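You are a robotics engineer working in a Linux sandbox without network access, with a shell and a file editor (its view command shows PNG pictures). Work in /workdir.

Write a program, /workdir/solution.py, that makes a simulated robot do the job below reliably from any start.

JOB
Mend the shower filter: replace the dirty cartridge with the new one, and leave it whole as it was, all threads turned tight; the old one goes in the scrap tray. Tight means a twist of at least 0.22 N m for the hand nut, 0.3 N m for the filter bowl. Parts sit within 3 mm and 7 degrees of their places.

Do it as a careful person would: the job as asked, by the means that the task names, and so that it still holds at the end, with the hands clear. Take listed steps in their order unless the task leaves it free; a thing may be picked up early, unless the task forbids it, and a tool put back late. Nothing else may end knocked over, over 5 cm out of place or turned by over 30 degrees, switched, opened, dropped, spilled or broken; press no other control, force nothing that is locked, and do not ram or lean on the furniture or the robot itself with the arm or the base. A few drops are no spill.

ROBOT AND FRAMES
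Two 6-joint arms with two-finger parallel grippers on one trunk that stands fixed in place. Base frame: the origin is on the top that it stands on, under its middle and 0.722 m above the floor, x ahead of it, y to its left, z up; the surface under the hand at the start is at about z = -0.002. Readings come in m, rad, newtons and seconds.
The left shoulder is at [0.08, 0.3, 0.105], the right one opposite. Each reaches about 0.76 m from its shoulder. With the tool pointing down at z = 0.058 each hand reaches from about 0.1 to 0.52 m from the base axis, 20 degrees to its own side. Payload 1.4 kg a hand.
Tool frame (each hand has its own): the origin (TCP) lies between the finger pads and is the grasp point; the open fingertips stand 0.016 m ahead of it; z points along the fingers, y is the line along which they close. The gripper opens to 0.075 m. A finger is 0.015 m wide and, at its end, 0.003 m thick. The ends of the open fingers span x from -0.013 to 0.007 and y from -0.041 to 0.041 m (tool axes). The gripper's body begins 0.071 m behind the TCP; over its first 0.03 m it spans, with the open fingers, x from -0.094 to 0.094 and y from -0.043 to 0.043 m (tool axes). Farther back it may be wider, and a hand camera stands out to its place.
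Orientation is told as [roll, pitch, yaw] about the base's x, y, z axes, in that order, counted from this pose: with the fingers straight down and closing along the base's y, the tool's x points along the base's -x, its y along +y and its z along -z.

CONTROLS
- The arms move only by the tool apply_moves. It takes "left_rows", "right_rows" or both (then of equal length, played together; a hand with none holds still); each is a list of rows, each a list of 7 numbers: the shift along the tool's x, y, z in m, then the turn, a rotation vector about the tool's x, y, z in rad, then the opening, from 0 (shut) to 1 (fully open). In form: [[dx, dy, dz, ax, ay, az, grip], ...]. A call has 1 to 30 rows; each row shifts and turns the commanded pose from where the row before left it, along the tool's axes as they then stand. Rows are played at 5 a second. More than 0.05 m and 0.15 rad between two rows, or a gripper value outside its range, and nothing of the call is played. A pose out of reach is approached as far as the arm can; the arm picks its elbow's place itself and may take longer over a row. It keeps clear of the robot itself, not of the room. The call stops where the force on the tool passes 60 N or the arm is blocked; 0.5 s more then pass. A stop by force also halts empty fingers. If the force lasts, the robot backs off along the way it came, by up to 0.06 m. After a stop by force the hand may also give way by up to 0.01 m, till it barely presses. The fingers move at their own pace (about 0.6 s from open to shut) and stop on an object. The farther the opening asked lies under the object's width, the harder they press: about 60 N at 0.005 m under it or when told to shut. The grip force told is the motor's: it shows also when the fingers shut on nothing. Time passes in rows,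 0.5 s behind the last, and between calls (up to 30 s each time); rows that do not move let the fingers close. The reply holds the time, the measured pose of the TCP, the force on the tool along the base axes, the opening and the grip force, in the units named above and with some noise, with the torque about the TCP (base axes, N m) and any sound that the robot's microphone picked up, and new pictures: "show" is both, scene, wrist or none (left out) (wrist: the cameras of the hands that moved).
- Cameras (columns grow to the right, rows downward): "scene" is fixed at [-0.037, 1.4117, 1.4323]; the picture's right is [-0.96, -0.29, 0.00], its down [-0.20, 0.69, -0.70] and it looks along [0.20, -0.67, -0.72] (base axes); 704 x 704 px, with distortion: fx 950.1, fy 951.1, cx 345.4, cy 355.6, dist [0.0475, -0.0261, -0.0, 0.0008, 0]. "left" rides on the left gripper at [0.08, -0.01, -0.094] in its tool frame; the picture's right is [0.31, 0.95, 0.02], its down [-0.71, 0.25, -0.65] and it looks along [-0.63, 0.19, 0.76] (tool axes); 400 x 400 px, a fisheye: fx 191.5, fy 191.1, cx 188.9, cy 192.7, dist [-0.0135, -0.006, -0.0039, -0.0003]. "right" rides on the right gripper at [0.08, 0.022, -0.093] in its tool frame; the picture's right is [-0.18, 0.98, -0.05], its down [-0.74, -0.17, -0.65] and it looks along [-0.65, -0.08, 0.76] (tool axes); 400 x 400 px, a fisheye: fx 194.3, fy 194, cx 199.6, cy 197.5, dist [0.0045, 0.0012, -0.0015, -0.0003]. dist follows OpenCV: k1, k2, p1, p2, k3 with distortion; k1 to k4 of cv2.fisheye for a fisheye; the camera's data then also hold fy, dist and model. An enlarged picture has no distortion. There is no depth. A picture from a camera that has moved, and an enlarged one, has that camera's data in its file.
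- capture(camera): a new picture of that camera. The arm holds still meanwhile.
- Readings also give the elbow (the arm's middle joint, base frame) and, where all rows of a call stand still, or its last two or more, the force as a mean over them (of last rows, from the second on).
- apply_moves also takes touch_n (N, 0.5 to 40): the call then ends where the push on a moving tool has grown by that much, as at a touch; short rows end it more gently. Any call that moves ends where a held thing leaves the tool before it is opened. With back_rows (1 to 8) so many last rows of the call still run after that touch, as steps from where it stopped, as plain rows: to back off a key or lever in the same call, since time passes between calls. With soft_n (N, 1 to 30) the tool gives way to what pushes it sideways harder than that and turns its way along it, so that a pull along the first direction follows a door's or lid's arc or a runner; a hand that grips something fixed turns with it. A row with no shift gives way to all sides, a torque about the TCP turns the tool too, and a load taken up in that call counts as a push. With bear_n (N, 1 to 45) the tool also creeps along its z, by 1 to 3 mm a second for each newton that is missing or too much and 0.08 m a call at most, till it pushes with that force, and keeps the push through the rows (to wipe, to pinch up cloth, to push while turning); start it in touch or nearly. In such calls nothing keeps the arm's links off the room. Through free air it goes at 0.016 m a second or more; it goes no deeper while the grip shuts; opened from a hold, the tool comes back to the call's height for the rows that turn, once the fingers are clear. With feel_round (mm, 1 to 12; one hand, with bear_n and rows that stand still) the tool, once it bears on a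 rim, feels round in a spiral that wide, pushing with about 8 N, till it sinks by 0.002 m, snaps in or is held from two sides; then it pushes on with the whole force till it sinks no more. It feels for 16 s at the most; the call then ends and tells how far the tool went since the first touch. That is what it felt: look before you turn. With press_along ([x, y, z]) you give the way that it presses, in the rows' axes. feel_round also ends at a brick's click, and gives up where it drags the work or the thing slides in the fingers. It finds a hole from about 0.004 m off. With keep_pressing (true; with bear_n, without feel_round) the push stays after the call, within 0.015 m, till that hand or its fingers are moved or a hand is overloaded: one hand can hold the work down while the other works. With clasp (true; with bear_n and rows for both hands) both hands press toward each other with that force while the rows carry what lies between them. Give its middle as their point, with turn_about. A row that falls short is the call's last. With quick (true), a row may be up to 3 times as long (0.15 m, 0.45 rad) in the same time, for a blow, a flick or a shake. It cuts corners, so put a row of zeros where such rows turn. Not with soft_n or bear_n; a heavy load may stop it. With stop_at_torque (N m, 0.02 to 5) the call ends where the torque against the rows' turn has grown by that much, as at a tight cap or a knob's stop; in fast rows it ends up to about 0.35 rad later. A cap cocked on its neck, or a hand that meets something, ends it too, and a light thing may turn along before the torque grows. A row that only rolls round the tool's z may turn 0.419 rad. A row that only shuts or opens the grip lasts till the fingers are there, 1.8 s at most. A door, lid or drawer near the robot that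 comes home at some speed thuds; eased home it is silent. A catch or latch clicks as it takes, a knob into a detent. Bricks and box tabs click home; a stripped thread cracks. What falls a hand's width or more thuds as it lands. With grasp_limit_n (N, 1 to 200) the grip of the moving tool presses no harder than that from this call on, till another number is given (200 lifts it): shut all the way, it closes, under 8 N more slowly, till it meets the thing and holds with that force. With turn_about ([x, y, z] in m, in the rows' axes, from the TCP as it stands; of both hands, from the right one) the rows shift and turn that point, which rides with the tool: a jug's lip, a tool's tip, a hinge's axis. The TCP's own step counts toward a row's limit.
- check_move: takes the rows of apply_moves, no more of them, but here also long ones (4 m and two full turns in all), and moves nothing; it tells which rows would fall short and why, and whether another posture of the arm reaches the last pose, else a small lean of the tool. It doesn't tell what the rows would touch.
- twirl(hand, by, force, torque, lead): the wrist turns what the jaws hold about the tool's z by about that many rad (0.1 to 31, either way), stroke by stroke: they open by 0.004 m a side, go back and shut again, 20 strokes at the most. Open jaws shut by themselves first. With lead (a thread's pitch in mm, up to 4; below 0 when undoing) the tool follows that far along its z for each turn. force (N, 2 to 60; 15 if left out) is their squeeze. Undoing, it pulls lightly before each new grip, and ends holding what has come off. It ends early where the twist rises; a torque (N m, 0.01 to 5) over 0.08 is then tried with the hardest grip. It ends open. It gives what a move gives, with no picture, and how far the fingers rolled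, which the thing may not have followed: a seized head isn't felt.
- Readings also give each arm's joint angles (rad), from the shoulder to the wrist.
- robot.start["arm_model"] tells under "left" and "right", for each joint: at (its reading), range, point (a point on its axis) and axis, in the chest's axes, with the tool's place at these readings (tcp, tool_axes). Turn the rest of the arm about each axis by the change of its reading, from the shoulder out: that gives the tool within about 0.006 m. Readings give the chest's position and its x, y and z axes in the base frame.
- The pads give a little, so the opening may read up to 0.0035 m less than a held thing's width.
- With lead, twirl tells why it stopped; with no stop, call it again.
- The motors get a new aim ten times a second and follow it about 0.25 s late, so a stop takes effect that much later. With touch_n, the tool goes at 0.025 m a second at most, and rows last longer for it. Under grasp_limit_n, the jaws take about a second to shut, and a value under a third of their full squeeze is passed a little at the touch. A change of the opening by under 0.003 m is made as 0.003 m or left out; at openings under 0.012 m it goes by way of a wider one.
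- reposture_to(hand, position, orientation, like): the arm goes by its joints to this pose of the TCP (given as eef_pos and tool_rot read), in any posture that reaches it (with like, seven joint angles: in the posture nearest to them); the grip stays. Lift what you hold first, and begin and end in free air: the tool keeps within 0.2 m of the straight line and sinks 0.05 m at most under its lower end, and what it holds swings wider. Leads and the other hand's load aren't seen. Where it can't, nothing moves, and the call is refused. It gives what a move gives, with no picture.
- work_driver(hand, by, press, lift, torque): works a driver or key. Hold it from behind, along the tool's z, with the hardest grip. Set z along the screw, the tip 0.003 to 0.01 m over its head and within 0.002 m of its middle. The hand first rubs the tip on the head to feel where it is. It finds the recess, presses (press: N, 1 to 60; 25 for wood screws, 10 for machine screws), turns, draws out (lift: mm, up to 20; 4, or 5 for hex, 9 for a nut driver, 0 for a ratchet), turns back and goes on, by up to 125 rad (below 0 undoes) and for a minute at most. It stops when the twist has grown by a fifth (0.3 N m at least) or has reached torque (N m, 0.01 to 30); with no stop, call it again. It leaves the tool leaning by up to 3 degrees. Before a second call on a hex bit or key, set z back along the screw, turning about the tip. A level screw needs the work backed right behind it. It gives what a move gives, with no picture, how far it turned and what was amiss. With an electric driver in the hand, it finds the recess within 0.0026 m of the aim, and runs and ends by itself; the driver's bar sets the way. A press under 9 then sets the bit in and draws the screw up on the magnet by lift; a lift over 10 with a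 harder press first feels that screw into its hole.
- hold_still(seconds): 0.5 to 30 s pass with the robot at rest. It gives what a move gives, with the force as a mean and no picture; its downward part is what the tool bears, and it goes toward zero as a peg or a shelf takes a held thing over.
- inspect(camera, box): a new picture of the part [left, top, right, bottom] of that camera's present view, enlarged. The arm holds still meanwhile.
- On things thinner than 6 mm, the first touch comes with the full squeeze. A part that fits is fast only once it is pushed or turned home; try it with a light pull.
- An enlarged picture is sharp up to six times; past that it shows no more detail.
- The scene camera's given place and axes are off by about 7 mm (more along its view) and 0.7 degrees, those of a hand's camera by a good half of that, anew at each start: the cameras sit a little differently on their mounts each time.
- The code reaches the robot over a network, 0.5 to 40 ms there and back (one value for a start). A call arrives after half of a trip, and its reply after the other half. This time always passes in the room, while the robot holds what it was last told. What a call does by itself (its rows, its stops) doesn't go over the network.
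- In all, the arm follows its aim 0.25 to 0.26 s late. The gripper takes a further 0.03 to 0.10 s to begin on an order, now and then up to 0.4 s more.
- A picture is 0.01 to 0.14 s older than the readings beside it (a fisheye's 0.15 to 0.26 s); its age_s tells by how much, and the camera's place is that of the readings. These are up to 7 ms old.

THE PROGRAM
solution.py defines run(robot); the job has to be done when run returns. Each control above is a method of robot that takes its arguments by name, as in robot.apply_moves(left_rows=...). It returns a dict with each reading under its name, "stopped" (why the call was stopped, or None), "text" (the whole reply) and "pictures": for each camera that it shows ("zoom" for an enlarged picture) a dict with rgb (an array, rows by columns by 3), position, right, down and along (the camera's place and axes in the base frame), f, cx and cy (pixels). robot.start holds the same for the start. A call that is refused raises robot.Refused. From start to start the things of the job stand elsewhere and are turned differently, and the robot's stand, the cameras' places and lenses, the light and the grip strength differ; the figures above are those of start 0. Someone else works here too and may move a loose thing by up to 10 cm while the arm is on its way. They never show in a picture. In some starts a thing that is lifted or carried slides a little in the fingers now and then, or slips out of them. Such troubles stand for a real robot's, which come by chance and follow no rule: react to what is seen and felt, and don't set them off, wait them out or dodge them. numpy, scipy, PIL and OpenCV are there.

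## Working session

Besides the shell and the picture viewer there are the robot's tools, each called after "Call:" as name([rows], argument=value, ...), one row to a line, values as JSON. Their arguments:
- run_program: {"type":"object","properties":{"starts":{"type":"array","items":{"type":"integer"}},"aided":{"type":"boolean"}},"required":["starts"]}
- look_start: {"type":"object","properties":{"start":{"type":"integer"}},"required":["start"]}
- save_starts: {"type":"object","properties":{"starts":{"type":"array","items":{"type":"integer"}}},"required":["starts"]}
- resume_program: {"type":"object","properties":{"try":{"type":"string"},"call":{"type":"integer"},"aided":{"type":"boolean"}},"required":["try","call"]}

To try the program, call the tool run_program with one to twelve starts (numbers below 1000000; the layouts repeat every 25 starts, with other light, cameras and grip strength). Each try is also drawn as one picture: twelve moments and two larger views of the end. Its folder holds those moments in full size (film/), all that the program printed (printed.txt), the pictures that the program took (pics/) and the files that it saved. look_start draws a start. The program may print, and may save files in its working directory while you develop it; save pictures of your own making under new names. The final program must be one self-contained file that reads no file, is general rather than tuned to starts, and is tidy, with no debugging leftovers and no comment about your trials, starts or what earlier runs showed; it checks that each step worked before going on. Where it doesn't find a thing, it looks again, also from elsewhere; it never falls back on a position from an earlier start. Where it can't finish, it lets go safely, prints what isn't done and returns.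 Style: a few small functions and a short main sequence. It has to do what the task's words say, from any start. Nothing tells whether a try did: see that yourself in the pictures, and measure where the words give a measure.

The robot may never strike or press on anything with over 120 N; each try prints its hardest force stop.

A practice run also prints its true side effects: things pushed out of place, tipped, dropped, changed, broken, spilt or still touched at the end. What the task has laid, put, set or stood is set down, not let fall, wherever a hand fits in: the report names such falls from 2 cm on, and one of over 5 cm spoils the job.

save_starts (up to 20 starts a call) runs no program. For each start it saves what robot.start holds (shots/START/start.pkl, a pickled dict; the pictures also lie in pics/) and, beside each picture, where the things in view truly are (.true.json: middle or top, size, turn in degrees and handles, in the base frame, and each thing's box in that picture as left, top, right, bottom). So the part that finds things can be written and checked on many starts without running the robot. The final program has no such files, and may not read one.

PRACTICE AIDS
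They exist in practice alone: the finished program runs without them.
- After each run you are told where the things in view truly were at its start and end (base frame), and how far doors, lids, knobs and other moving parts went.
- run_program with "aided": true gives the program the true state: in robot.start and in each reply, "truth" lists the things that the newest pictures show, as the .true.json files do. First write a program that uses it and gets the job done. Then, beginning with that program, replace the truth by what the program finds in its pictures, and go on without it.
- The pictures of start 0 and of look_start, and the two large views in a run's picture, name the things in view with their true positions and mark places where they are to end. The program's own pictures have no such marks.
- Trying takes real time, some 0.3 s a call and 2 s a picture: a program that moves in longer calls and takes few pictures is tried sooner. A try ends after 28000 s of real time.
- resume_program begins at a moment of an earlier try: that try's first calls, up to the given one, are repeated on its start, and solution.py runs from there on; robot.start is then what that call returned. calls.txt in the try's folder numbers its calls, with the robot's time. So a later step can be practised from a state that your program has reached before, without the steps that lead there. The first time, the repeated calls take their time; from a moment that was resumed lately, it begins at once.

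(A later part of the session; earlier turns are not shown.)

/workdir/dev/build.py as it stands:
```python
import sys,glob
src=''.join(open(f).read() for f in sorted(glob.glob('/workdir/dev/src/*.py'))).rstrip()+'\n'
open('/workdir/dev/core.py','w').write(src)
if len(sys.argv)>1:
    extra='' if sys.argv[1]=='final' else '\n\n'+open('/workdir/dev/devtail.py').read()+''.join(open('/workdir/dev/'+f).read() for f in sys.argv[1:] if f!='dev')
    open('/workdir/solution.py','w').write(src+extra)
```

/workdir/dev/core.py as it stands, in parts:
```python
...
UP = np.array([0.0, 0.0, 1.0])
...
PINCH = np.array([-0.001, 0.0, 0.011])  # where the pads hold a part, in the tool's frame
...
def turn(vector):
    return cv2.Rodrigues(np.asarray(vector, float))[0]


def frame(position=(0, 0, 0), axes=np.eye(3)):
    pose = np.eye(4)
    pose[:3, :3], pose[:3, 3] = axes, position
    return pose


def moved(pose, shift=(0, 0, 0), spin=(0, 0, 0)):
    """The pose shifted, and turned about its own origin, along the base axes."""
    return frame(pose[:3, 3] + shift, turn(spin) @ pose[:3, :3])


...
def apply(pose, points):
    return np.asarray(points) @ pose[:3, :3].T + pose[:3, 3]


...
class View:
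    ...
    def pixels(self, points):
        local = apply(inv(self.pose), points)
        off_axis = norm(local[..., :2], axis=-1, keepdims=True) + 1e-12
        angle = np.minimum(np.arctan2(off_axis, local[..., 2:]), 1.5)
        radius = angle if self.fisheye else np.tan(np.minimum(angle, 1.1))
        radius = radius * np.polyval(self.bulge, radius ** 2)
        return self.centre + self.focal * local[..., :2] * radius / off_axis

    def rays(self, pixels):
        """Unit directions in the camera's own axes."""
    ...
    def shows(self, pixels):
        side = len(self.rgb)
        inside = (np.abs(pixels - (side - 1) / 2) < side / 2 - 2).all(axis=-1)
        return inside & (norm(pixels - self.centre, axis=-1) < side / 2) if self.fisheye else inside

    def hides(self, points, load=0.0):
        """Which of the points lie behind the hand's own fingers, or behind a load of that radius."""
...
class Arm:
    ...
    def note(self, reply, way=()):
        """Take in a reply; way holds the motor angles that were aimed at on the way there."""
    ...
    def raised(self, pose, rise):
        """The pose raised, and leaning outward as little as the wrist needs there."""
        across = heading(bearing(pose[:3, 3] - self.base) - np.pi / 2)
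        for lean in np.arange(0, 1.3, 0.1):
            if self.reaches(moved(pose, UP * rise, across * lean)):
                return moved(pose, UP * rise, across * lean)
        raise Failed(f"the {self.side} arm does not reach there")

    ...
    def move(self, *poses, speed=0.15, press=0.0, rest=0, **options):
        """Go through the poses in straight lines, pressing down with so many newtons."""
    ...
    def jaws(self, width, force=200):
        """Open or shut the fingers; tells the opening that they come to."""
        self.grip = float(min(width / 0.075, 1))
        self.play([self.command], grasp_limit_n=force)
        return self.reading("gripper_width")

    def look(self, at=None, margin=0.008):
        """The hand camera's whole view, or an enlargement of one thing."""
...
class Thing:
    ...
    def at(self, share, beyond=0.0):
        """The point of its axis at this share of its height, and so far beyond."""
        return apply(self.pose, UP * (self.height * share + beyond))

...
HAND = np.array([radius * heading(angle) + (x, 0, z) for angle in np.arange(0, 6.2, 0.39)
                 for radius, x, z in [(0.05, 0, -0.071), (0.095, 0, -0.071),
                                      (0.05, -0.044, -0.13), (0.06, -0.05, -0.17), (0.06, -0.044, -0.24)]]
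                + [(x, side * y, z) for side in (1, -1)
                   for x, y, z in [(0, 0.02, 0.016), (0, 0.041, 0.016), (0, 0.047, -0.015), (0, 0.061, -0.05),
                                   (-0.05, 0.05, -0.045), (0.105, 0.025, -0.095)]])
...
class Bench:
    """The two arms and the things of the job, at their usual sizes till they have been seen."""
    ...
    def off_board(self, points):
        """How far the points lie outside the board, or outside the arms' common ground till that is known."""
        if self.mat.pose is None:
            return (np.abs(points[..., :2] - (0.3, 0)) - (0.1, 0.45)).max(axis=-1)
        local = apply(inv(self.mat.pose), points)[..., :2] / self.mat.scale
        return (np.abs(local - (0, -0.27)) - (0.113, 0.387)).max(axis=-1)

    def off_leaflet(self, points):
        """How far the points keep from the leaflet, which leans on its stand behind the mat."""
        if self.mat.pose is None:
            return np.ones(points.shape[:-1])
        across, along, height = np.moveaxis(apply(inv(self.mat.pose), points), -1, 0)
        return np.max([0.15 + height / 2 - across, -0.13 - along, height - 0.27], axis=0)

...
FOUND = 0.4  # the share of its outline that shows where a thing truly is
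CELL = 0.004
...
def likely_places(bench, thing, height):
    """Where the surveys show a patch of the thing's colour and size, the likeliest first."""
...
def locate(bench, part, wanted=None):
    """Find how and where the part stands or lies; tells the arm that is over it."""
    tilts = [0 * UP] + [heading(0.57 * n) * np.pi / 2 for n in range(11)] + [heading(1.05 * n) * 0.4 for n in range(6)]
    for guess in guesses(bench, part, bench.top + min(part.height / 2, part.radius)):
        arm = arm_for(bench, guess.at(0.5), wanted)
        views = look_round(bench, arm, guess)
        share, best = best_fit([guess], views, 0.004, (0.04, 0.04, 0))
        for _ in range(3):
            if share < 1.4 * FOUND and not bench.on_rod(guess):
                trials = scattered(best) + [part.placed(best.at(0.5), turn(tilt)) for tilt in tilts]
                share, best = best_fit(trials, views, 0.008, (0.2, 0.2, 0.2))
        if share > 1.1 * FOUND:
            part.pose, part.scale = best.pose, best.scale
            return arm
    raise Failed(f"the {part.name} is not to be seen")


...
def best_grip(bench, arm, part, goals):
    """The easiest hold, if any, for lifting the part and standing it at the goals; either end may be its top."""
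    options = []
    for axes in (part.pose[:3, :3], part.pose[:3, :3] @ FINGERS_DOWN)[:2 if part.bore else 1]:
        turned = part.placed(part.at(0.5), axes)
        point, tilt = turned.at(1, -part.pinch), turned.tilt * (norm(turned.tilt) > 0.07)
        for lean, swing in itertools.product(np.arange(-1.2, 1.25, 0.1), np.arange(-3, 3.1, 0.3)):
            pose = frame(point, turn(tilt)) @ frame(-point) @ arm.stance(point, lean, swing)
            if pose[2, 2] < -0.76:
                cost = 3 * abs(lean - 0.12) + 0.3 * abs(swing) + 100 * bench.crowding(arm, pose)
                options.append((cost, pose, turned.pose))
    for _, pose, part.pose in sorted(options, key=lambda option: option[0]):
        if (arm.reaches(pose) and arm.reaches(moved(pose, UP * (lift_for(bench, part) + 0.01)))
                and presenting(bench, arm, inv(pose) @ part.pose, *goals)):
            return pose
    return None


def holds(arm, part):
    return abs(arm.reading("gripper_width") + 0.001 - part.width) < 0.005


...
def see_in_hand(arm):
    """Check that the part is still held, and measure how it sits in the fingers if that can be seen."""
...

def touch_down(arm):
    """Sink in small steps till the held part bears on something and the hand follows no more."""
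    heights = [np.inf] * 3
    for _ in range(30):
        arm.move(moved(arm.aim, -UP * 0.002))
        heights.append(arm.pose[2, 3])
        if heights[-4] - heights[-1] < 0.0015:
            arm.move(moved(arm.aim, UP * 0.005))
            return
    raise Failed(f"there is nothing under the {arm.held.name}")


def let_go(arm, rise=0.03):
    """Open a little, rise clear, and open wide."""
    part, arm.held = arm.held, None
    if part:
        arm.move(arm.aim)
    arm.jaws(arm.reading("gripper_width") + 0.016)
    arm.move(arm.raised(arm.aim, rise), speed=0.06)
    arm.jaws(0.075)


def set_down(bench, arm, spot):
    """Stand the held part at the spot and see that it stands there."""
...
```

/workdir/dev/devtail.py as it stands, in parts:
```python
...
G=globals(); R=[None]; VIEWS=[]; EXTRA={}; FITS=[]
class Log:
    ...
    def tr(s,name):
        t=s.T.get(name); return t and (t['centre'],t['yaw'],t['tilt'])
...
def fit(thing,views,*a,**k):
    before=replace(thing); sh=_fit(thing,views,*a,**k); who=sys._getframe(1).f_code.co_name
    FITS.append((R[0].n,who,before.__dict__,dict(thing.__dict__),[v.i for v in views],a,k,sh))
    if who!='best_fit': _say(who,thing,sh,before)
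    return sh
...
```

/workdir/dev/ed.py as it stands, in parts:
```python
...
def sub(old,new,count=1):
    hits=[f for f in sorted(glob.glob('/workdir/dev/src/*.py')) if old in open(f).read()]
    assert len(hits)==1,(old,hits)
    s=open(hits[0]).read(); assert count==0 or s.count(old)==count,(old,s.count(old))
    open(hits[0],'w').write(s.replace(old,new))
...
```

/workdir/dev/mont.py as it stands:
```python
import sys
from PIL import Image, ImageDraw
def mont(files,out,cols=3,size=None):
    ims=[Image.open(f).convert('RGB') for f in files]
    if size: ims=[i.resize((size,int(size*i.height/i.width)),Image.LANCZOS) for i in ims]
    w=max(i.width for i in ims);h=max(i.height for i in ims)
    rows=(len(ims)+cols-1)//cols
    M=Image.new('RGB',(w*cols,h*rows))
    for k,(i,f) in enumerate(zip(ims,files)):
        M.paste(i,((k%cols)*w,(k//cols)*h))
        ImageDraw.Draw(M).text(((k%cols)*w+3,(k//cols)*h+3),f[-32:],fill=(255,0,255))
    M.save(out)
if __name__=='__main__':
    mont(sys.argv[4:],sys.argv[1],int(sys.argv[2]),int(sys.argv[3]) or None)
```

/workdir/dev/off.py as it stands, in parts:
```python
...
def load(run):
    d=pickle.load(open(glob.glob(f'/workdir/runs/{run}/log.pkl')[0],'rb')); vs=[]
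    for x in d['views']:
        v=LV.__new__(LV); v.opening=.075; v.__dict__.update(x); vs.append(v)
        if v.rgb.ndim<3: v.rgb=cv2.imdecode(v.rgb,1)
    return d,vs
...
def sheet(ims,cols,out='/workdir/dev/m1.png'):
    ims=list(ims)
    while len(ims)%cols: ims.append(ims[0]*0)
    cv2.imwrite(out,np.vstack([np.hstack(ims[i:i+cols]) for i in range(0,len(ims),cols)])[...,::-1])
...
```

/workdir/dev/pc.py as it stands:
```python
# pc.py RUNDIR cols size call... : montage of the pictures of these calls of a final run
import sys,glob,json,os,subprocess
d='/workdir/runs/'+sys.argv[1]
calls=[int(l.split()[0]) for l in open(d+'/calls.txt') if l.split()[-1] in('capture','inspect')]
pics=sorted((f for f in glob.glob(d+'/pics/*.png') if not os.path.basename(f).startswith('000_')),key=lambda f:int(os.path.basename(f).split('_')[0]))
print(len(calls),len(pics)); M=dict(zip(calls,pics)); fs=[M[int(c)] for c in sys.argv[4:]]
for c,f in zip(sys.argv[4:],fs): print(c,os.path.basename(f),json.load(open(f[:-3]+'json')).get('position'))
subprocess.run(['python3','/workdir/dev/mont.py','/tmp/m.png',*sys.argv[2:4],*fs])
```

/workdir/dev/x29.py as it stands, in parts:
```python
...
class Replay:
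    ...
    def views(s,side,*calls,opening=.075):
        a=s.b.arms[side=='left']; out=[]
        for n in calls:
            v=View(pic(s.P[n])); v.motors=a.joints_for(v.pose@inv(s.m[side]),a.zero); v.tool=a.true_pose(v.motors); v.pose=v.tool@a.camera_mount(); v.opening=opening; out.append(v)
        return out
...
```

```bash
cd /workdir/dev; cat > x40.py <<'E'
from x29 import *
R=Replay('049_start569'); b=R.b
def centre(V):
    A=0;B=0
    for v in V:
        d=v.pose[:3,:3]@v.rays(np.ones(2)*len(v.rgb)/2); M=np.eye(3)-np.outer(d,d); A=A+M; B=B+M@v.pose[:3,3]
    return np.linalg.solve(A,B)
S=1.02
for t in (b.mat,*b.parts): t.scale=S
yaw=np.radians(-1); b.mat.pose=frame(np.array([.272,.13,.011])+turn(UP*yaw)@[0,.27*S,0],turn(UP*yaw))
b.arms[0].views=R.views('right',*range(591,626,2)); b.arms[1].views=R.views('left',*range(631,666,2))
if __name__=='__main__':
    print(likely_places(b,b.spacer,b.top+.0045))
    p=np.array([[.097,.607,.005]])
    print([ (i,v.pixels(p)[0].round().tolist(),bool(v.hides(p,.032)[0])) for i,v in enumerate(b.arms[1].views) if v.shows(v.pixels(p))[0]])
    for c in (669,817,960,1125):
        V=R.views('left',c,c+3,c+6); print(c,centre(V),[round(b.off_leaflet(apply(v.tool,HAND)).min(),3) for v in V],[v.tool[2,3].round(3) for v in V])
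    ims=[]
    for a in b.arms:
        x,y=np.mgrid[-.1:.54:CELL,-.72:.72:CELL]; P=np.dstack([x,y,0*x+.01]); n=0
        for v in a.views:
            s=v.shows(v.pixels(P))&(norm(P-v.pose[:3,3],axis=-1)<.5); s[s]=~v.hides(P[s],.032); n=n+s
        im=np.dstack([np.minimum(n,4)*60]*3).astype(np.uint8); im[45,:]=im[:,20]=im[:,-20]=(255,0,0); ims.append(cv2.resize(im[::-1,::-1],(800,400),interpolation=0))
    sheet([np.hstack([ims[0],R.views('left',659)[0].rgb]),np.hstack([ims[1],R.views('left',661)[0].rgb])],1,'/tmp/m.png')
E
python3 x40.py
```

```text
True
[[ 0.416   0.532   0.0155]
 [ 0.536  -0.416   0.0155]
 [ 0.308   0.464   0.0155]
 [ 0.452  -0.004   0.0155]
 [ 0.48    0.056   0.0155]
 [ 0.5    -0.048   0.0155]]
[(11, [364.0, 247.0], False), (12, [308.0, 253.0], True), (13, [260.0, 241.0], True), (14, [293.0, 151.0], False)]
669 [0.4208 0.5287 0.0002] [np.float64(0.022), np.float64(0.013), np.float64(0.014)] [np.float64(0.133), np.float64(0.111), np.float64(0.112)]
817 [0.4169 0.5249 0.0001] [np.float64(0.026), np.float64(0.008), np.float64(0.016)] [np.float64(0.132), np.float64(0.092), np.float64(0.112)]
960 [ 0.421   0.5288 -0.0007] [np.float64(0.021), np.float64(0.014), np.float64(0.013)] [np.float64(0.133), np.float64(0.112), np.float64(0.112)]
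1125 [ 0.4177  0.525  -0.0022] [np.float64(0.025), np.float64(0.008), np.float64(0.016)] [np.float64(0.132), np.float64(0.09), np.float64(0.112)]
```

View /tmp/m.png

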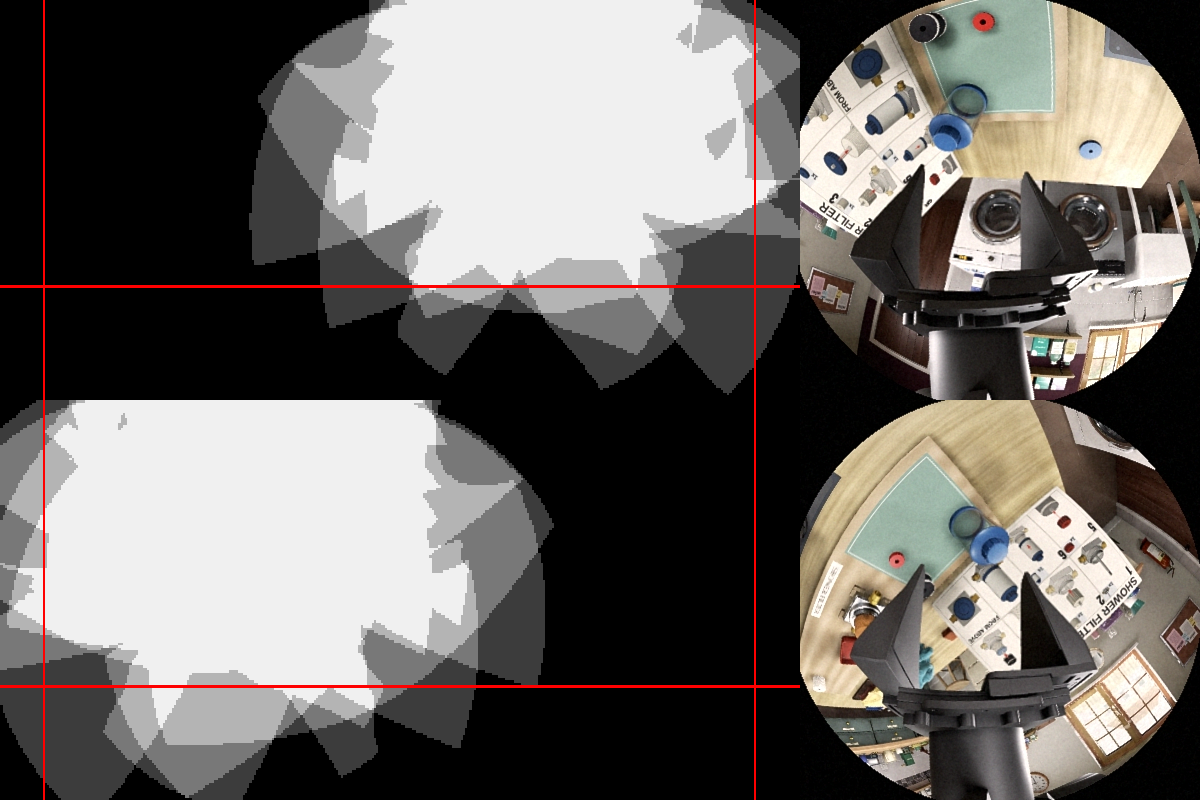

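```bash
cd /workdir/dev; awk '$4=="capture"{printf "%s ",$1}' ../runs/049_start569/calls.txt | tr ' ' '\n' | awk 'NR>1 && $1-p>8{printf "%s|%s ",p,$1} {p=$1} END{print p}'; python3 pc.py 049_start569 4 330 661 809 952 1117 669 672 675 817 820 823 960 963 >/dev/null
```

```text
91|101 110|125 131|591 665|739 813|882 956|1047 1121|1190 1264|1308 1382|1437 1511|1577 1651
```

View /tmp/m.png

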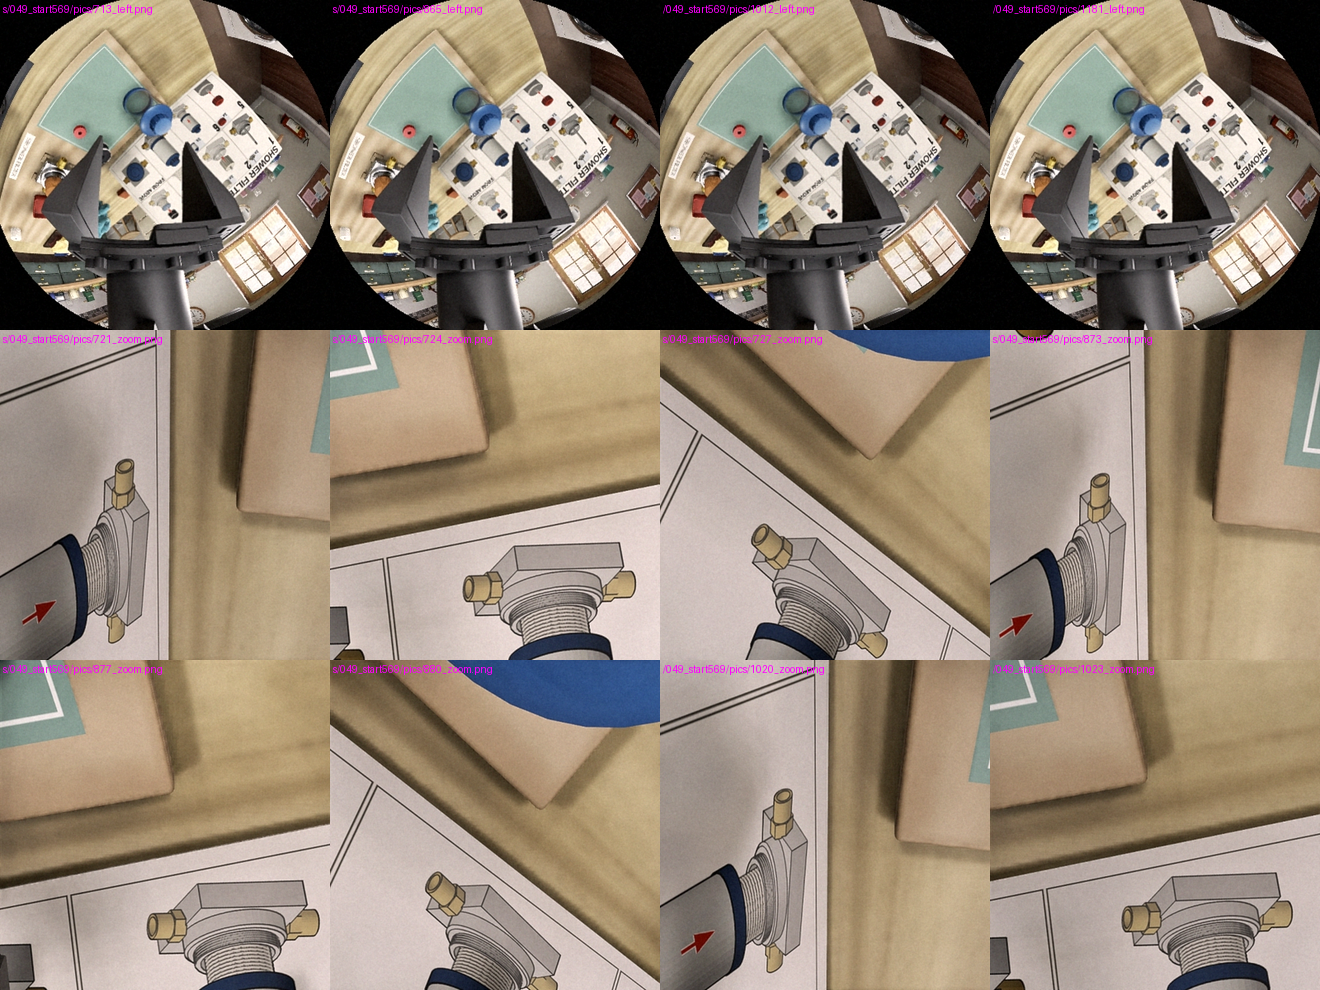

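```bash
cd /workdir/dev; python3 pc.py 049_start569 4 330 1260 1378 1507 1647 1268 1386 1515 1655 >/dev/null
```

```text
(no output)
```

View /tmp/m.png

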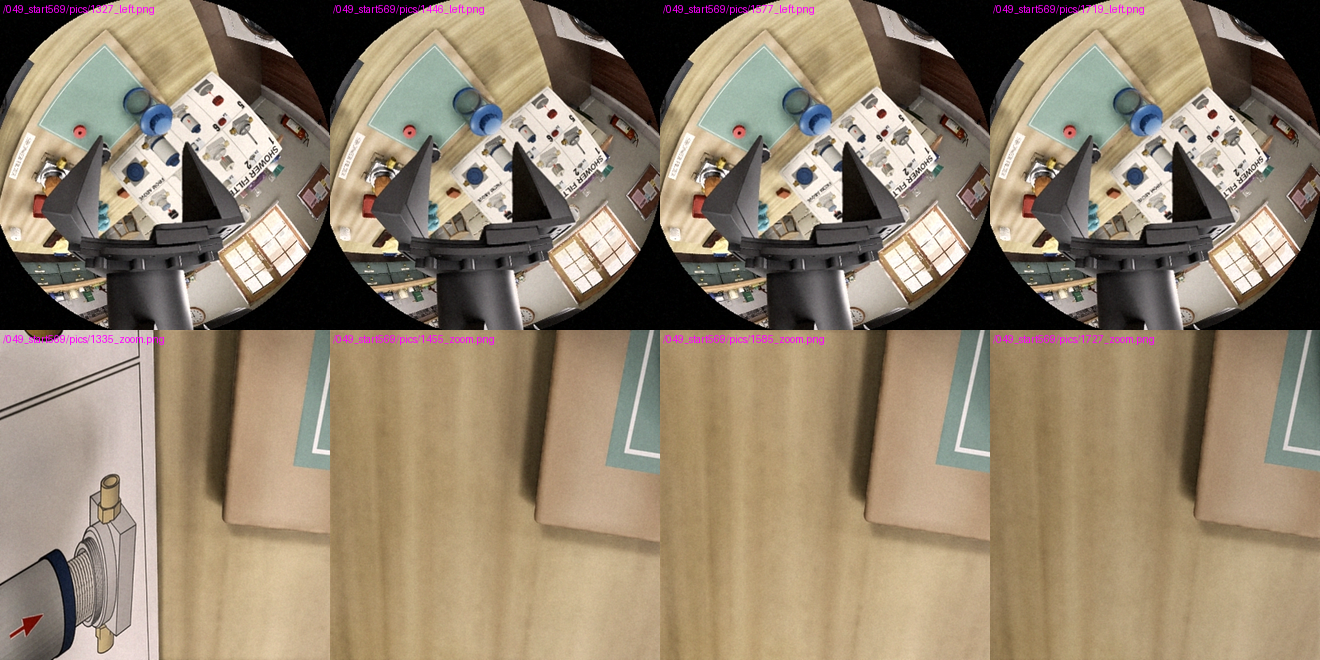

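```bash
cd /workdir/dev; cp -r src src_v6; cat ed.py; cat > x41.py <<'E'
from x40 import *
import core,inspect
src=inspect.getsource(core.likely_places).replace('[:6]','[:20]').replace('return points[peaks][np.argsort(-score[peaks])[:20]]','return np.c_[points[peaks],score[peaks]][np.argsort(-score[peaks])[:20]]'); exec(src)
b.bowl.pose=frame((.327,.48,.011))
print(likely_places(b,b.spacer,b.top+.0045))
E
python3 x41.py; grep -n "let_go(" src/*.py; cat devtail.py | head -70; ls e*.py
```

```text
import re,glob
def sub(old,new,count=1):
    hits=[f for f in sorted(glob.glob('/workdir/dev/src/*.py')) if old in open(f).read()]
    assert len(hits)==1,(old,hits)
    s=open(hits[0]).read(); assert count==0 or s.count(old)==count,(old,s.count(old))
    open(hits[0],'w').write(s.replace(old,new))
def func(name,new):
    """replace a top-level function by new text (may hold several functions, or none)"""
    for f in sorted(glob.glob('/workdir/dev/src/*.py')):
        s=open(f).read(); m=re.search(r'^def %s\(.*?(?=^\S|\Z)'%name,s,re.S|re.M)
        if m:
            open(f,'w').write(s[:m.start()]+(new.strip('\n')+'\n\n\n' if new.strip() else '')+s[m.end():]); return
    raise KeyError(name)
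[[ 0.416   0.532   0.0155  0.5443]
 [ 0.536  -0.416   0.0155  0.3197]
 [ 0.452  -0.004   0.0155  0.2952]
 [ 0.48    0.056   0.0155  0.22  ]
 [ 0.5    -0.048   0.0155  0.2048]
 [ 0.308   0.464   0.0155  0.1569]
 [ 0.536   0.104   0.0155  0.1377]
 [ 0.084  -0.216   0.0155  0.1111]
 [ 0.536   0.004   0.0155  0.1093]
 [ 0.332   0.36    0.0155  0.085 ]]
src/i_hands.py:131:def let_go(arm, rise=0.03):
src/i_hands.py:146:    let_go(arm)
src/j_job.py:37:        let_go(arm)
src/j_job.py:90:    let_go(arm)
src/j_job.py:109:    let_go(arm)
src/j_job.py:128:            let_go(arm)
# ======== dev only
import sys, pickle, time, traceback, glob, os, copy
np.set_printoptions(suppress=True, linewidth=250, precision=4)
G=globals(); R=[None]; VIEWS=[]; EXTRA={}; FITS=[]
class Log:
    def __init__(s, robot): s.r=robot; s.log=[('start',{},robot.start)]; s.start=robot.start; s.Refused=robot.Refused; s.T={}; s.see(robot.start); s.n=0; s.t=0
    def see(s,o):
        for t in o.get('truth',[]):
            if 'centre' in t: s.T[t['name']]=t
    def __getattr__(s, n):
        def f(**k):
            o=getattr(s.r,n)(**k); s.n+=1; s.see(o); s.t=o.get('time',s.t)
            s.log.append((n,k,{a:b for a,b in o.items() if a not in ('left','right','scene','zoom','pictures')}))
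            if o.get('stopped'): print('  STOP call',s.n,o['stopped'][:150])
            if 'out of reach' in o['text']: print('  STOP call',s.n,[l[50:160] for l in o['text'].split('\n') if 'out of reach' in l])
            snd=[l for l in o['text'].split('\n') if 'sound' in l or 'heard' in l]
            if snd: print('  SOUND call',s.n,snd)
            if os.path.exists('/workdir/dev/HALT') or os.path.exists('HALT'): raise KeyboardInterrupt
            return o
        return f
    def tr(s,name):
        t=s.T.get(name); return t and (t['centre'],t['yaw'],t['tilt'])
_look=Arm.look
def _lk(self,*a,**k):
    v=_look(self,*a,**k); v.n=self.robot.n; v.truth=dict(self.robot.T); v.side=self.side; v.i=len(VIEWS)
    VIEWS.append({k:cv2.imencode('.jpg',x,[1,97])[1] if k=='rgb' else x for k,x in v.__dict__.items() if k not in('shades','slopes')} if len(VIEWS)>40 else v.__dict__); return v
Arm.look=_lk
mm=lambda x:(np.array(x)*1e3).round(1)
_fit=fit
def fit(thing,views,*a,**k):
    before=replace(thing); sh=_fit(thing,views,*a,**k); who=sys._getframe(1).f_code.co_name
    FITS.append((R[0].n,who,before.__dict__,dict(thing.__dict__),[v.i for v in views],a,k,sh))
    if who!='best_fit': _say(who,thing,sh,before)
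    return sh
def _say(who,thing,sh,before):
    t=R[0].T.get(thing.name if thing.name!='filter' else 'filter head'); print(R[0].n,f'   fit {who} {thing.name} {sh:.2f} at',mm(thing.at(.5)),'d',mm(thing.at(.5)-before.at(.5)),'tilt',np.degrees(np.r_[thing.tilt[:2],[bearing(thing.pose[:3,0])]*bool(len(thing.chains))]).round(1),f's{thing.scale:.3f}',*(['err',mm(thing.at(.5)-t['centre']),t['tilt']] if t else []))
_best=best_fit
def best_fit(trials,*a,**k):
    b=replace(trials[0]); sh,t=_best(trials,*a,**k); _say(f'best{len(trials)}',t,sh,b); return sh,t
def _trace(name,enter=False):
    f=G[name]
    def g(*a,**k):
        names=[x.name if isinstance(x,Thing) else x.side if isinstance(x,Arm) else x.round(3) if isinstance(x,np.ndarray) else round(x,2) for x in a if isinstance(x,(Thing,Arm,float,int)) or getattr(x,'shape',0)==(3,)]
        if enter: print(R[0].n,f't{R[0].t:.0f} >',name,*names)
        r=f(*a,**k); arm=next((x for x in a if isinstance(x,Arm)),None)
        if not enter: print(R[0].n,' <',name,*names,bool(r) if r is not None else '',*(state(arm) if arm else []))
        return r
    g.__name__=name; G[name]=g
def state(arm): return 'z',mm(apply(arm.pose,PINCH)[2]),'lag',mm(gap(arm.pose,arm.aim)[[0,1,2,5]]),'w',mm(arm.reading('gripper_width')),'Tz',arm.reading('ft_torque')[2],R[0].tr('filter head') or ''
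for _n in 'put_back hold_over put_aside scrap install seat locate pick_up set_down slip_on screw_tight recover find_tray survey'.split():
    if _n in G: _trace(_n,True)
for _n in 'shut_on comes_off touch_down see_tray thread_takes'.split(): _trace(_n)
_move=Arm.move
def _mv(self,*p,**k):
    r=_move(self,*p,**k); who=sys._getframe(1).f_code.co_name
    if k.get('press') or who=='comes_off' and 'speed' in k: print(R[0].n,'  ',who,f'sw{self.swing:.2f}',*state(self),*(['foot',mm(self.held.at(0)-sys._getframe(1).f_locals['mouth'])] if who=='slip_on' else []))
    return r
Arm.move=_mv
class _P(pickle.Pickler):
    def persistent_id(s,o): return 'robot' if isinstance(o,Log) else o.__name__ if isinstance(o,type) and o.__name__ in('Bench','Arm','View','Thing') else None
class _U(pickle.Unpickler):
    def persistent_load(s,p): return R[0] if p=='robot' else G[p]
def save(bench,name):
    vs=[v for a in bench.arms for v in a.views+[a.lens]]; keep=[v.shades for v in vs]
    for v in vs: v.shades=None
    _P(open(name+'.cp','wb')).dump((bench,R[0].n)); print('CHECKPOINT',name,'call',R[0].n)
    for v,k in zip(vs,keep): v.shades=k
def restore(path):
    b,R[0].n=_U(open(glob.glob('/workdir/runs/'+path+'.cp')[0],'rb')).load()
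    for v in [v for a in b.arms for v in a.views]: v.shades=cv2.GaussianBlur(v.rgb/np.float32(255),(0,0),.6)
e1.py
e10.py
e11.py
e12.py
e13.py
e14.py
e15.py
e16.py
e17.py
e2.py
e3.py
e4.py
e5.py
e6.py
e7.py
e8.py
e9.py
ed.py
```

```bash
cd /workdir/dev; cat > p26.py <<'E'
from ed import *
sub('def let_go(arm, rise=0.03):','def let_go(arm):')
sub('''    arm.move(arm.raised(arm.aim, rise), speed=0.06)
    arm.jaws(0.075)
''','''    arm.move(arm.raised(arm.aim, 0.03), speed=0.06)
    arm.jaws(0.075)


def wipe_off(arm, part, low):
    """Feel if the part has come up clinging to a finger; if so, let it go again while pressing it down."""
    for _ in range(3):
        arm.jaws(0, 10)
        if not holds(arm, part):
            break
        arm.move(low, speed=0.03)
        arm.move(moved(low, -UP * 0.003), press=8)
        let_go(arm)
    arm.jaws(0.075)
''')
sub('''    touch_down(arm)
    let_go(arm)
    part.pose = frame(part.at(0))
    if fit(part, [arm.look(part)]) < FOUND:
''','''    touch_down(arm)
    low = arm.aim
    let_go(arm)
    part.pose = frame(part.at(0))
    if fit(part, [arm.look(part)]) < FOUND:
        wipe_off(arm, part, low)
''')
sub('        if share > 1.1 * FOUND:\n            part.pose, part.scale','        if share > (1.1 if bench.off_board(best.at(0.5)) < 0.01 else 1.3) * FOUND:\n            part.pose, part.scale')
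sub('            if pose[2, 2] < -0.76:','            if pose[2, 2] < -0.76 and bench.off_leaflet(apply(pose, HAND)).min() > 0:')
E
python3 p26.py; sed -n 70,110p devtail.py; cp /tmp/cal_049_start569.pkl cal569.pkl; cat > e18.py <<'E'
def run(robot):
    now=robot.start; log=R[0]=Log(robot); log.start=pickle.load(open('/workdir/shots/569/start.pkl','rb')); b=Bench(log)
    for a,(m,e) in zip(b.arms,pickle.load(open('/workdir/dev/cal569.pkl','rb'))):
        a.mount,a.errors=m,e; a.note(now); a.slack=a.slack*0; a.note(now); a.command,a.aim=a.read_pose,a.pose
    arm=b.worker=b.arms[1]; arm.grip=0.0; S=.975
    for t in (b.mat,b.head,*b.parts): t.scale=S
    b.mat.pose=frame((.277,.393,.011)); part=b.spacer
    part.pose=frame(apply(arm.pose,PINCH)-UP*(part.height-part.pinch)); arm.held,arm.grasp=part,inv(arm.pose)@part.pose; see_in_hand(arm)
    G['carry']=G['touch_down']=lambda *a:None
    w=G['wipe_off']
    def wo(*a): print('before',log.tr('spacer disc')); w(*a); arm.look(part); print('after',log.tr('spacer disc'))
    G['wipe_off']=wo
    set_down(b,arm,part.at(0)); print('done',part.at(.5),log.tr('spacer disc'),[round(o['left_ft_force'][2]) for n,k,o in log.log if n=='apply_moves'])
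E
python3 build.py e18.py
```

```text
    for v in [v for a in b.arms for v in a.views]: v.shades=cv2.GaussianBlur(v.rgb/np.float32(255),(0,0),.6)
    return b
_persist=persist
def persist(bench,step,part):
    save(bench,step.__name__+'_'+part.name.split()[0]); return _persist(bench,step,part)
_recover=recover; TROUBLES=[0,4]
def recover(bench):
    traceback.print_exc(limit=-1,file=sys.stdout); TROUBLES[0]+=1
    if TROUBLES[0]>TROUBLES[1]: raise KeyboardInterrupt
    _recover(bench)
def dev(fn):
    def run(robot):
        out=sys.stdout; sys.stdout=open('out.txt','w',buffering=1); robot=R[0]=Log(robot); t=time.time()
        try: fn(robot)
        except BaseException: traceback.print_exc(file=sys.stdout); out.write('EXC '+traceback.format_exc()[-200:])
        finally:
            pickle.dump(dict(log=robot.log,views=[{k:x for k,x in v.items() if k not in('shades','slopes')} for v in VIEWS],extra=dict(EXTRA,T=robot.T),fits=FITS),open('log.pkl','wb'))
            print('real time',round(time.time()-t),'cpu',round(time.process_time()),'sim',robot.t); sys.stdout.flush()
    return run
job=run; run=dev(job)
```

Call:
resume_program(try="049_start569", call=564, aided=true)

```text
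start 569: the program ran to its end; ended at 987 s after 112 calls; force stops 0; side effects: none; picture: runs/054_start569/film.png
truly, at the start (base frame, m): new cartridge middle [0.238, -0.158, 0.03], turned 60.0 degrees; spacer disc middle [0.273, 0.208, 0.086], turned -91.0 degrees; carbon block middle [0.273, 0.208, 0.106], turned -91.0 degrees; filter bowl middle [0.273, 0.208, 0.105], turned 94.0 degrees; dirty cartridge middle [0.273, 0.208, 0.063], turned -91.0 degrees; scrap tray top [0.312, 0.061, 0.015], turned 103.0 degrees; filter head middle [0.273, 0.208, 0.071], turned -91.0 degrees; folded yellow t-shirt middle [0.547, -0.23, 0.035], turned 90.0 degrees; service board middle [0.272, 0.13, 0.008], turned -91.0 degrees; folded red t-shirt middle [0.536, -0.222, 0.014], turned 88.0 degrees; linen tray middle [0.54, -0.226, 0.005], turned 89.0 degrees; scrap tray middle [0.312, 0.061, 0.022], turned 103.0 degrees; cedar block middle [0.558, 0.212, 0.01], turned 86.0 degrees; blue dish middle [0.561, -0.412, 0.009], turned 90.0 degrees; teal t-shirt middle [0.523, 0.031, 0.031], its own corners (two of the hem, then the upper outer ends) [[0.601, 0.04, 0.001], [0.541, 0.024, 0.001], [0.501, 0.123, 0.0], [0.587, -0.039, 0.0]], the middle of its top edge [0.444, 0.068, 0.005], 20% lying open; filter leaflet middle [0.514, 0.493, 0.132], turned -89.0 degrees
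truly, at the end (base frame, m): new cartridge middle [0.237, -0.157, 0.03], turned 60.0 degrees; spacer disc middle [0.197, 0.102, 0.015], turned -99.0 degrees; carbon block middle [0.344, 0.331, 0.027], turned -86.0 degrees; hand nut middle [0.267, 0.348, 0.017], turned -34.0 degrees; filter bowl middle [0.327, 0.48, 0.071], turned -80.0 degrees; dirty cartridge middle [0.271, 0.21, 0.063], turned -91.0 degrees; scrap tray top [0.312, 0.062, 0.015], turned 103.0 degrees; service board middle [0.272, 0.13, 0.008], turned -91.0 degrees; scrap tray middle [0.312, 0.062, 0.022], turned 103.0 degrees; filter head middle [0.272, 0.21, 0.071], turned -91.0 degrees; teal t-shirt middle [0.523, 0.031, 0.031], its own corners (two of the hem, then the upper outer ends) [[0.601, 0.04, 0.001], [0.541, 0.024, 0.001], [0.501, 0.123, 0.0], [0.587, -0.039, 0.0]], the middle of its top edge [0.444, 0.068, 0.005], 20% lying open; cedar block middle [0.558, 0.212, 0.01], turned 86.0 degrees
1    fit see_in_hand spacer disc 0.37 at [200.1  98.2  16.4] d [ 0.6 -0.1  0.7] tilt [-0.2 -0.4] s0.975 err [ 6.1 -1.8  0.4] 0
1    fit see_in_hand spacer disc 0.61 at [197.1  99.6  19.9] d [-2.5  1.3  4.3] tilt [-1.  -1.2] s0.975 err [ 3.1 -0.4  3.9] 0
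1 t0 > set_down left [0.197 0.1   0.016]
6    fit set_down spacer disc 0.16 at [197.3  99.7  20. ] d [0.1 0.2 0.1] tilt [ 0. -0.] s0.975 err [ -6.7 -10.3 -29. ] 1
before ([0.204, 0.11, 0.049], -98.0, 1)
9    wipe_off sw0.40 z 17.9 lag [-0.4  0.4 -2.3  1.2] w 45.2 Tz 0.07 ([0.272, 0.21, 0.071], -91.0, 0)
after ([0.197, 0.102, 0.015], -99.0, 0)
15 t838 > locate spacer disc
24    fit best1 spacer disc 0.40 at [197.1 101.6  23.8] d [-0.2  1.9  3.8] tilt [ 0.1 -0.2] s0.977 err [ 0.1 -0.4  8.8] 0
24    fit best38 spacer disc 0.41 at [196.8 101.6  24.3] d [-0.3 -0.   0.5] tilt [0.  0.4] s0.978 err [-0.2 -0.4  9.3] 0
24    fit best38 spacer disc 0.41 at [196.1 101.5  25.3] d [-0.6 -0.1  1. ] tilt [-0.1  1.2] s0.977 err [-0.9 -0.5 10.3] 0
24    fit best38 spacer disc 0.42 at [196.1 101.5  25.4] d [-0.1 -0.   0.1] tilt [-0.1  1.2] s0.976 err [-0.9 -0.5 10.4] 0
24 t851 > survey right
63 t914 > survey left
112    fit best1 spacer disc 0.40 at [202.2 101.2  19.2] d [-1.8  1.2  3.9] tilt [-2.3 -2.1] s0.977 err [ 5.2 -0.8  4.2] 0
112    fit best38 spacer disc 0.43 at [202.2 101.2  19. ] d [ 0.  -0.  -0.2] tilt [-3.5 -3.5] s0.979 err [ 5.2 -0.8  4. ] 0
112    fit best38 spacer disc 0.44 at [202.2 101.1  18.9] d [ 0.1 -0.  -0.1] tilt [-3.5 -3.3] s0.981 err [ 5.2 -0.9  3.9] 0
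112    fit best38 spacer disc 0.44 at [202.2 101.1  18.9] d [-0.  -0.1 -0. ] tilt [-3.1 -3.8] s0.982 err [ 5.2 -0.9  3.9] 0
done [0.2025 0.1008 0.0199] ([0.197, 0.102, 0.015], -99.0, 0) [0, 0, -3, -2, 0, 1, 8, 9, -2, -1, -1, -2, 0, -1, -1, -5, -2, -2, -2, -2, -1, -2, -2, -2, -2, -2, -2, -1, -2, -2, -2, -3, -2, -2, -3, -2, -2, -2, 2, -2, -2, 2, -2, 0, -2, -2, 2, -2, -1, 2, 0, -2, -3, 2, -1, -1, 1, 0, 0]
```

```bash
cd /workdir/dev; python3 - <<'E'
import json,glob
for f in glob.glob('/workdir/shots/569/pics/*scene*.true.json'):
    d=json.load(open(f)); d=d if isinstance(d,list) else d.get('things',d)
    for t in d:
        if any(k in str(t.get('name')) for k in('spacer','bowl')): print(t['name'],t['size'])
E
sed -i 's/S=.975/S=1.04/; s/,\[round(o\[.left_ft_force.\]\[2\]) for n,k,o in log.log if n==.apply_moves.\])/)/' e18.py; tail -2 e18.py; python3 build.py e18.py
```

```text
spacer disc [0.049, 0.049, 0.009]
filter bowl [0.069, 0.069, 0.119]
    G['wipe_off']=wo
    set_down(b,arm,part.at(0)); print('done',part.at(.5),log.tr('spacer disc'))
```

Call:
resume_program(try="049_start569", call=564, aided=true)

```text
start 569: the program ran to its end; ended at 851 s after 24 calls; force stops 0; side effects: none; picture: runs/055_start569/film.png
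truly, at the start (base frame, m): new cartridge middle [0.238, -0.158, 0.03], turned 60.0 degrees; spacer disc middle [0.273, 0.208, 0.086], turned -91.0 degrees; carbon block middle [0.273, 0.208, 0.106], turned -91.0 degrees; filter bowl middle [0.273, 0.208, 0.105], turned 94.0 degrees; dirty cartridge middle [0.273, 0.208, 0.063], turned -91.0 degrees; scrap tray top [0.312, 0.061, 0.015], turned 103.0 degrees; filter head middle [0.273, 0.208, 0.071], turned -91.0 degrees; folded yellow t-shirt middle [0.547, -0.23, 0.035], turned 90.0 degrees; service board middle [0.272, 0.13, 0.008], turned -91.0 degrees; folded red t-shirt middle [0.536, -0.222, 0.014], turned 88.0 degrees; linen tray middle [0.54, -0.226, 0.005], turned 89.0 degrees; scrap tray middle [0.312, 0.061, 0.022], turned 103.0 degrees; cedar block middle [0.558, 0.212, 0.01], turned 86.0 degrees; blue dish middle [0.561, -0.412, 0.009], turned 90.0 degrees; teal t-shirt middle [0.523, 0.031, 0.031], its own corners (two of the hem, then the upper outer ends) [[0.601, 0.04, 0.001], [0.541, 0.024, 0.001], [0.501, 0.123, 0.0], [0.587, -0.039, 0.0]], the middle of its top edge [0.444, 0.068, 0.005], 20% lying open; filter leaflet middle [0.514, 0.493, 0.132], turned -89.0 degrees
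truly, at the end (base frame, m): new cartridge middle [0.237, -0.157, 0.03], turned 60.0 degrees; spacer disc middle [0.197, 0.102, 0.015], turned -99.0 degrees; carbon block middle [0.344, 0.331, 0.027], turned -86.0 degrees; hand nut middle [0.267, 0.348, 0.017], turned -34.0 degrees; filter bowl middle [0.327, 0.48, 0.071], turned -80.0 degrees; dirty cartridge middle [0.271, 0.21, 0.063], turned -91.0 degrees; scrap tray top [0.312, 0.062, 0.015], turned 103.0 degrees; service board middle [0.272, 0.13, 0.008], turned -91.0 degrees; scrap tray middle [0.312, 0.062, 0.022], turned 103.0 degrees; filter head middle [0.272, 0.21, 0.071], turned -91.0 degrees; teal t-shirt middle [0.523, 0.031, 0.031], its own corners (two of the hem, then the upper outer ends) [[0.601, 0.04, 0.001], [0.541, 0.024, 0.001], [0.501, 0.123, 0.0], [0.587, -0.039, 0.0]], the middle of its top edge [0.444, 0.068, 0.005], 20% lying open; cedar block middle [0.558, 0.212, 0.01], turned 86.0 degrees
1    fit see_in_hand spacer disc 0.69 at [200.4  98.1  15.8] d [ 0.8 -0.2  0.5] tilt [-0.   0.5] s1.040 err [ 6.4 -1.9 -0.2] 0
1 t0 > set_down left [0.2   0.098 0.011]
6    fit set_down spacer disc 0.16 at [200.4  98.3  15.6] d [ 0.1  0.2 -0.2] tilt [-0.  0.] s1.040 err [ -3.6 -11.7 -33.4] 1
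before ([0.204, 0.11, 0.049], -98.0, 1)
9    wipe_off sw0.40 z 17.7 lag [-0.9  0.4 -2.2  0.9] w 45.2 Tz 0.02 ([0.272, 0.21, 0.071], -91.0, 0)
after ([0.197, 0.102, 0.015], -99.0, 0)
15 t838 > locate spacer disc
24    fit best1 spacer disc 0.69 at [203.7  99.9  15.5] d [ 3.3  1.6 -0.1] tilt [-0.4  0.7] s1.041 err [ 6.7 -2.1  0.5] 0
done [0.2037 0.0998 0.0158] ([0.197, 0.102, 0.015], -99.0, 0)
```

```bash
cd /workdir/dev; python3 build.py final; cp ../solution.py final_v7.py; diff final_v6.py final_v7.py; awk 'length>120' final_v7.py | wc -l; python3 -m pyflakes final_v7.py 2>&1 | head; python3 -c "import ast;ast.parse(open('final_v7.py').read())"; ls HALT 2>/dev/null
```

```text
778c778
<         if share > 1.1 * FOUND:
---
>         if share > (1.1 if bench.off_board(best.at(0.5)) < 0.01 else 1.3) * FOUND:
913c913
<             if pose[2, 2] < -0.76:
---
>             if pose[2, 2] < -0.76 and bench.off_leaflet(apply(pose, HAND)).min() > 0:
989c989
< def let_go(arm, rise=0.03):
---
> def let_go(arm):
995c995,1007
<     arm.move(arm.raised(arm.aim, rise), speed=0.06)
---
>     arm.move(arm.raised(arm.aim, 0.03), speed=0.06)
>     arm.jaws(0.075)
> 
> 
> def wipe_off(arm, part, low):
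>     """Feel if the part has come up clinging to a finger; if so, let it go again while pressing it down."""
>     for _ in range(3):
>         arm.jaws(0, 10)
>         if not holds(arm, part):
>             break
>         arm.move(low, speed=0.03)
>         arm.move(moved(low, -UP * 0.003), press=8)
>         let_go(arm)
1003a1016
>     low = arm.aim
1006a1020
>         wipe_off(arm, part, low)
0
python3.13: No module named pyflakes
```

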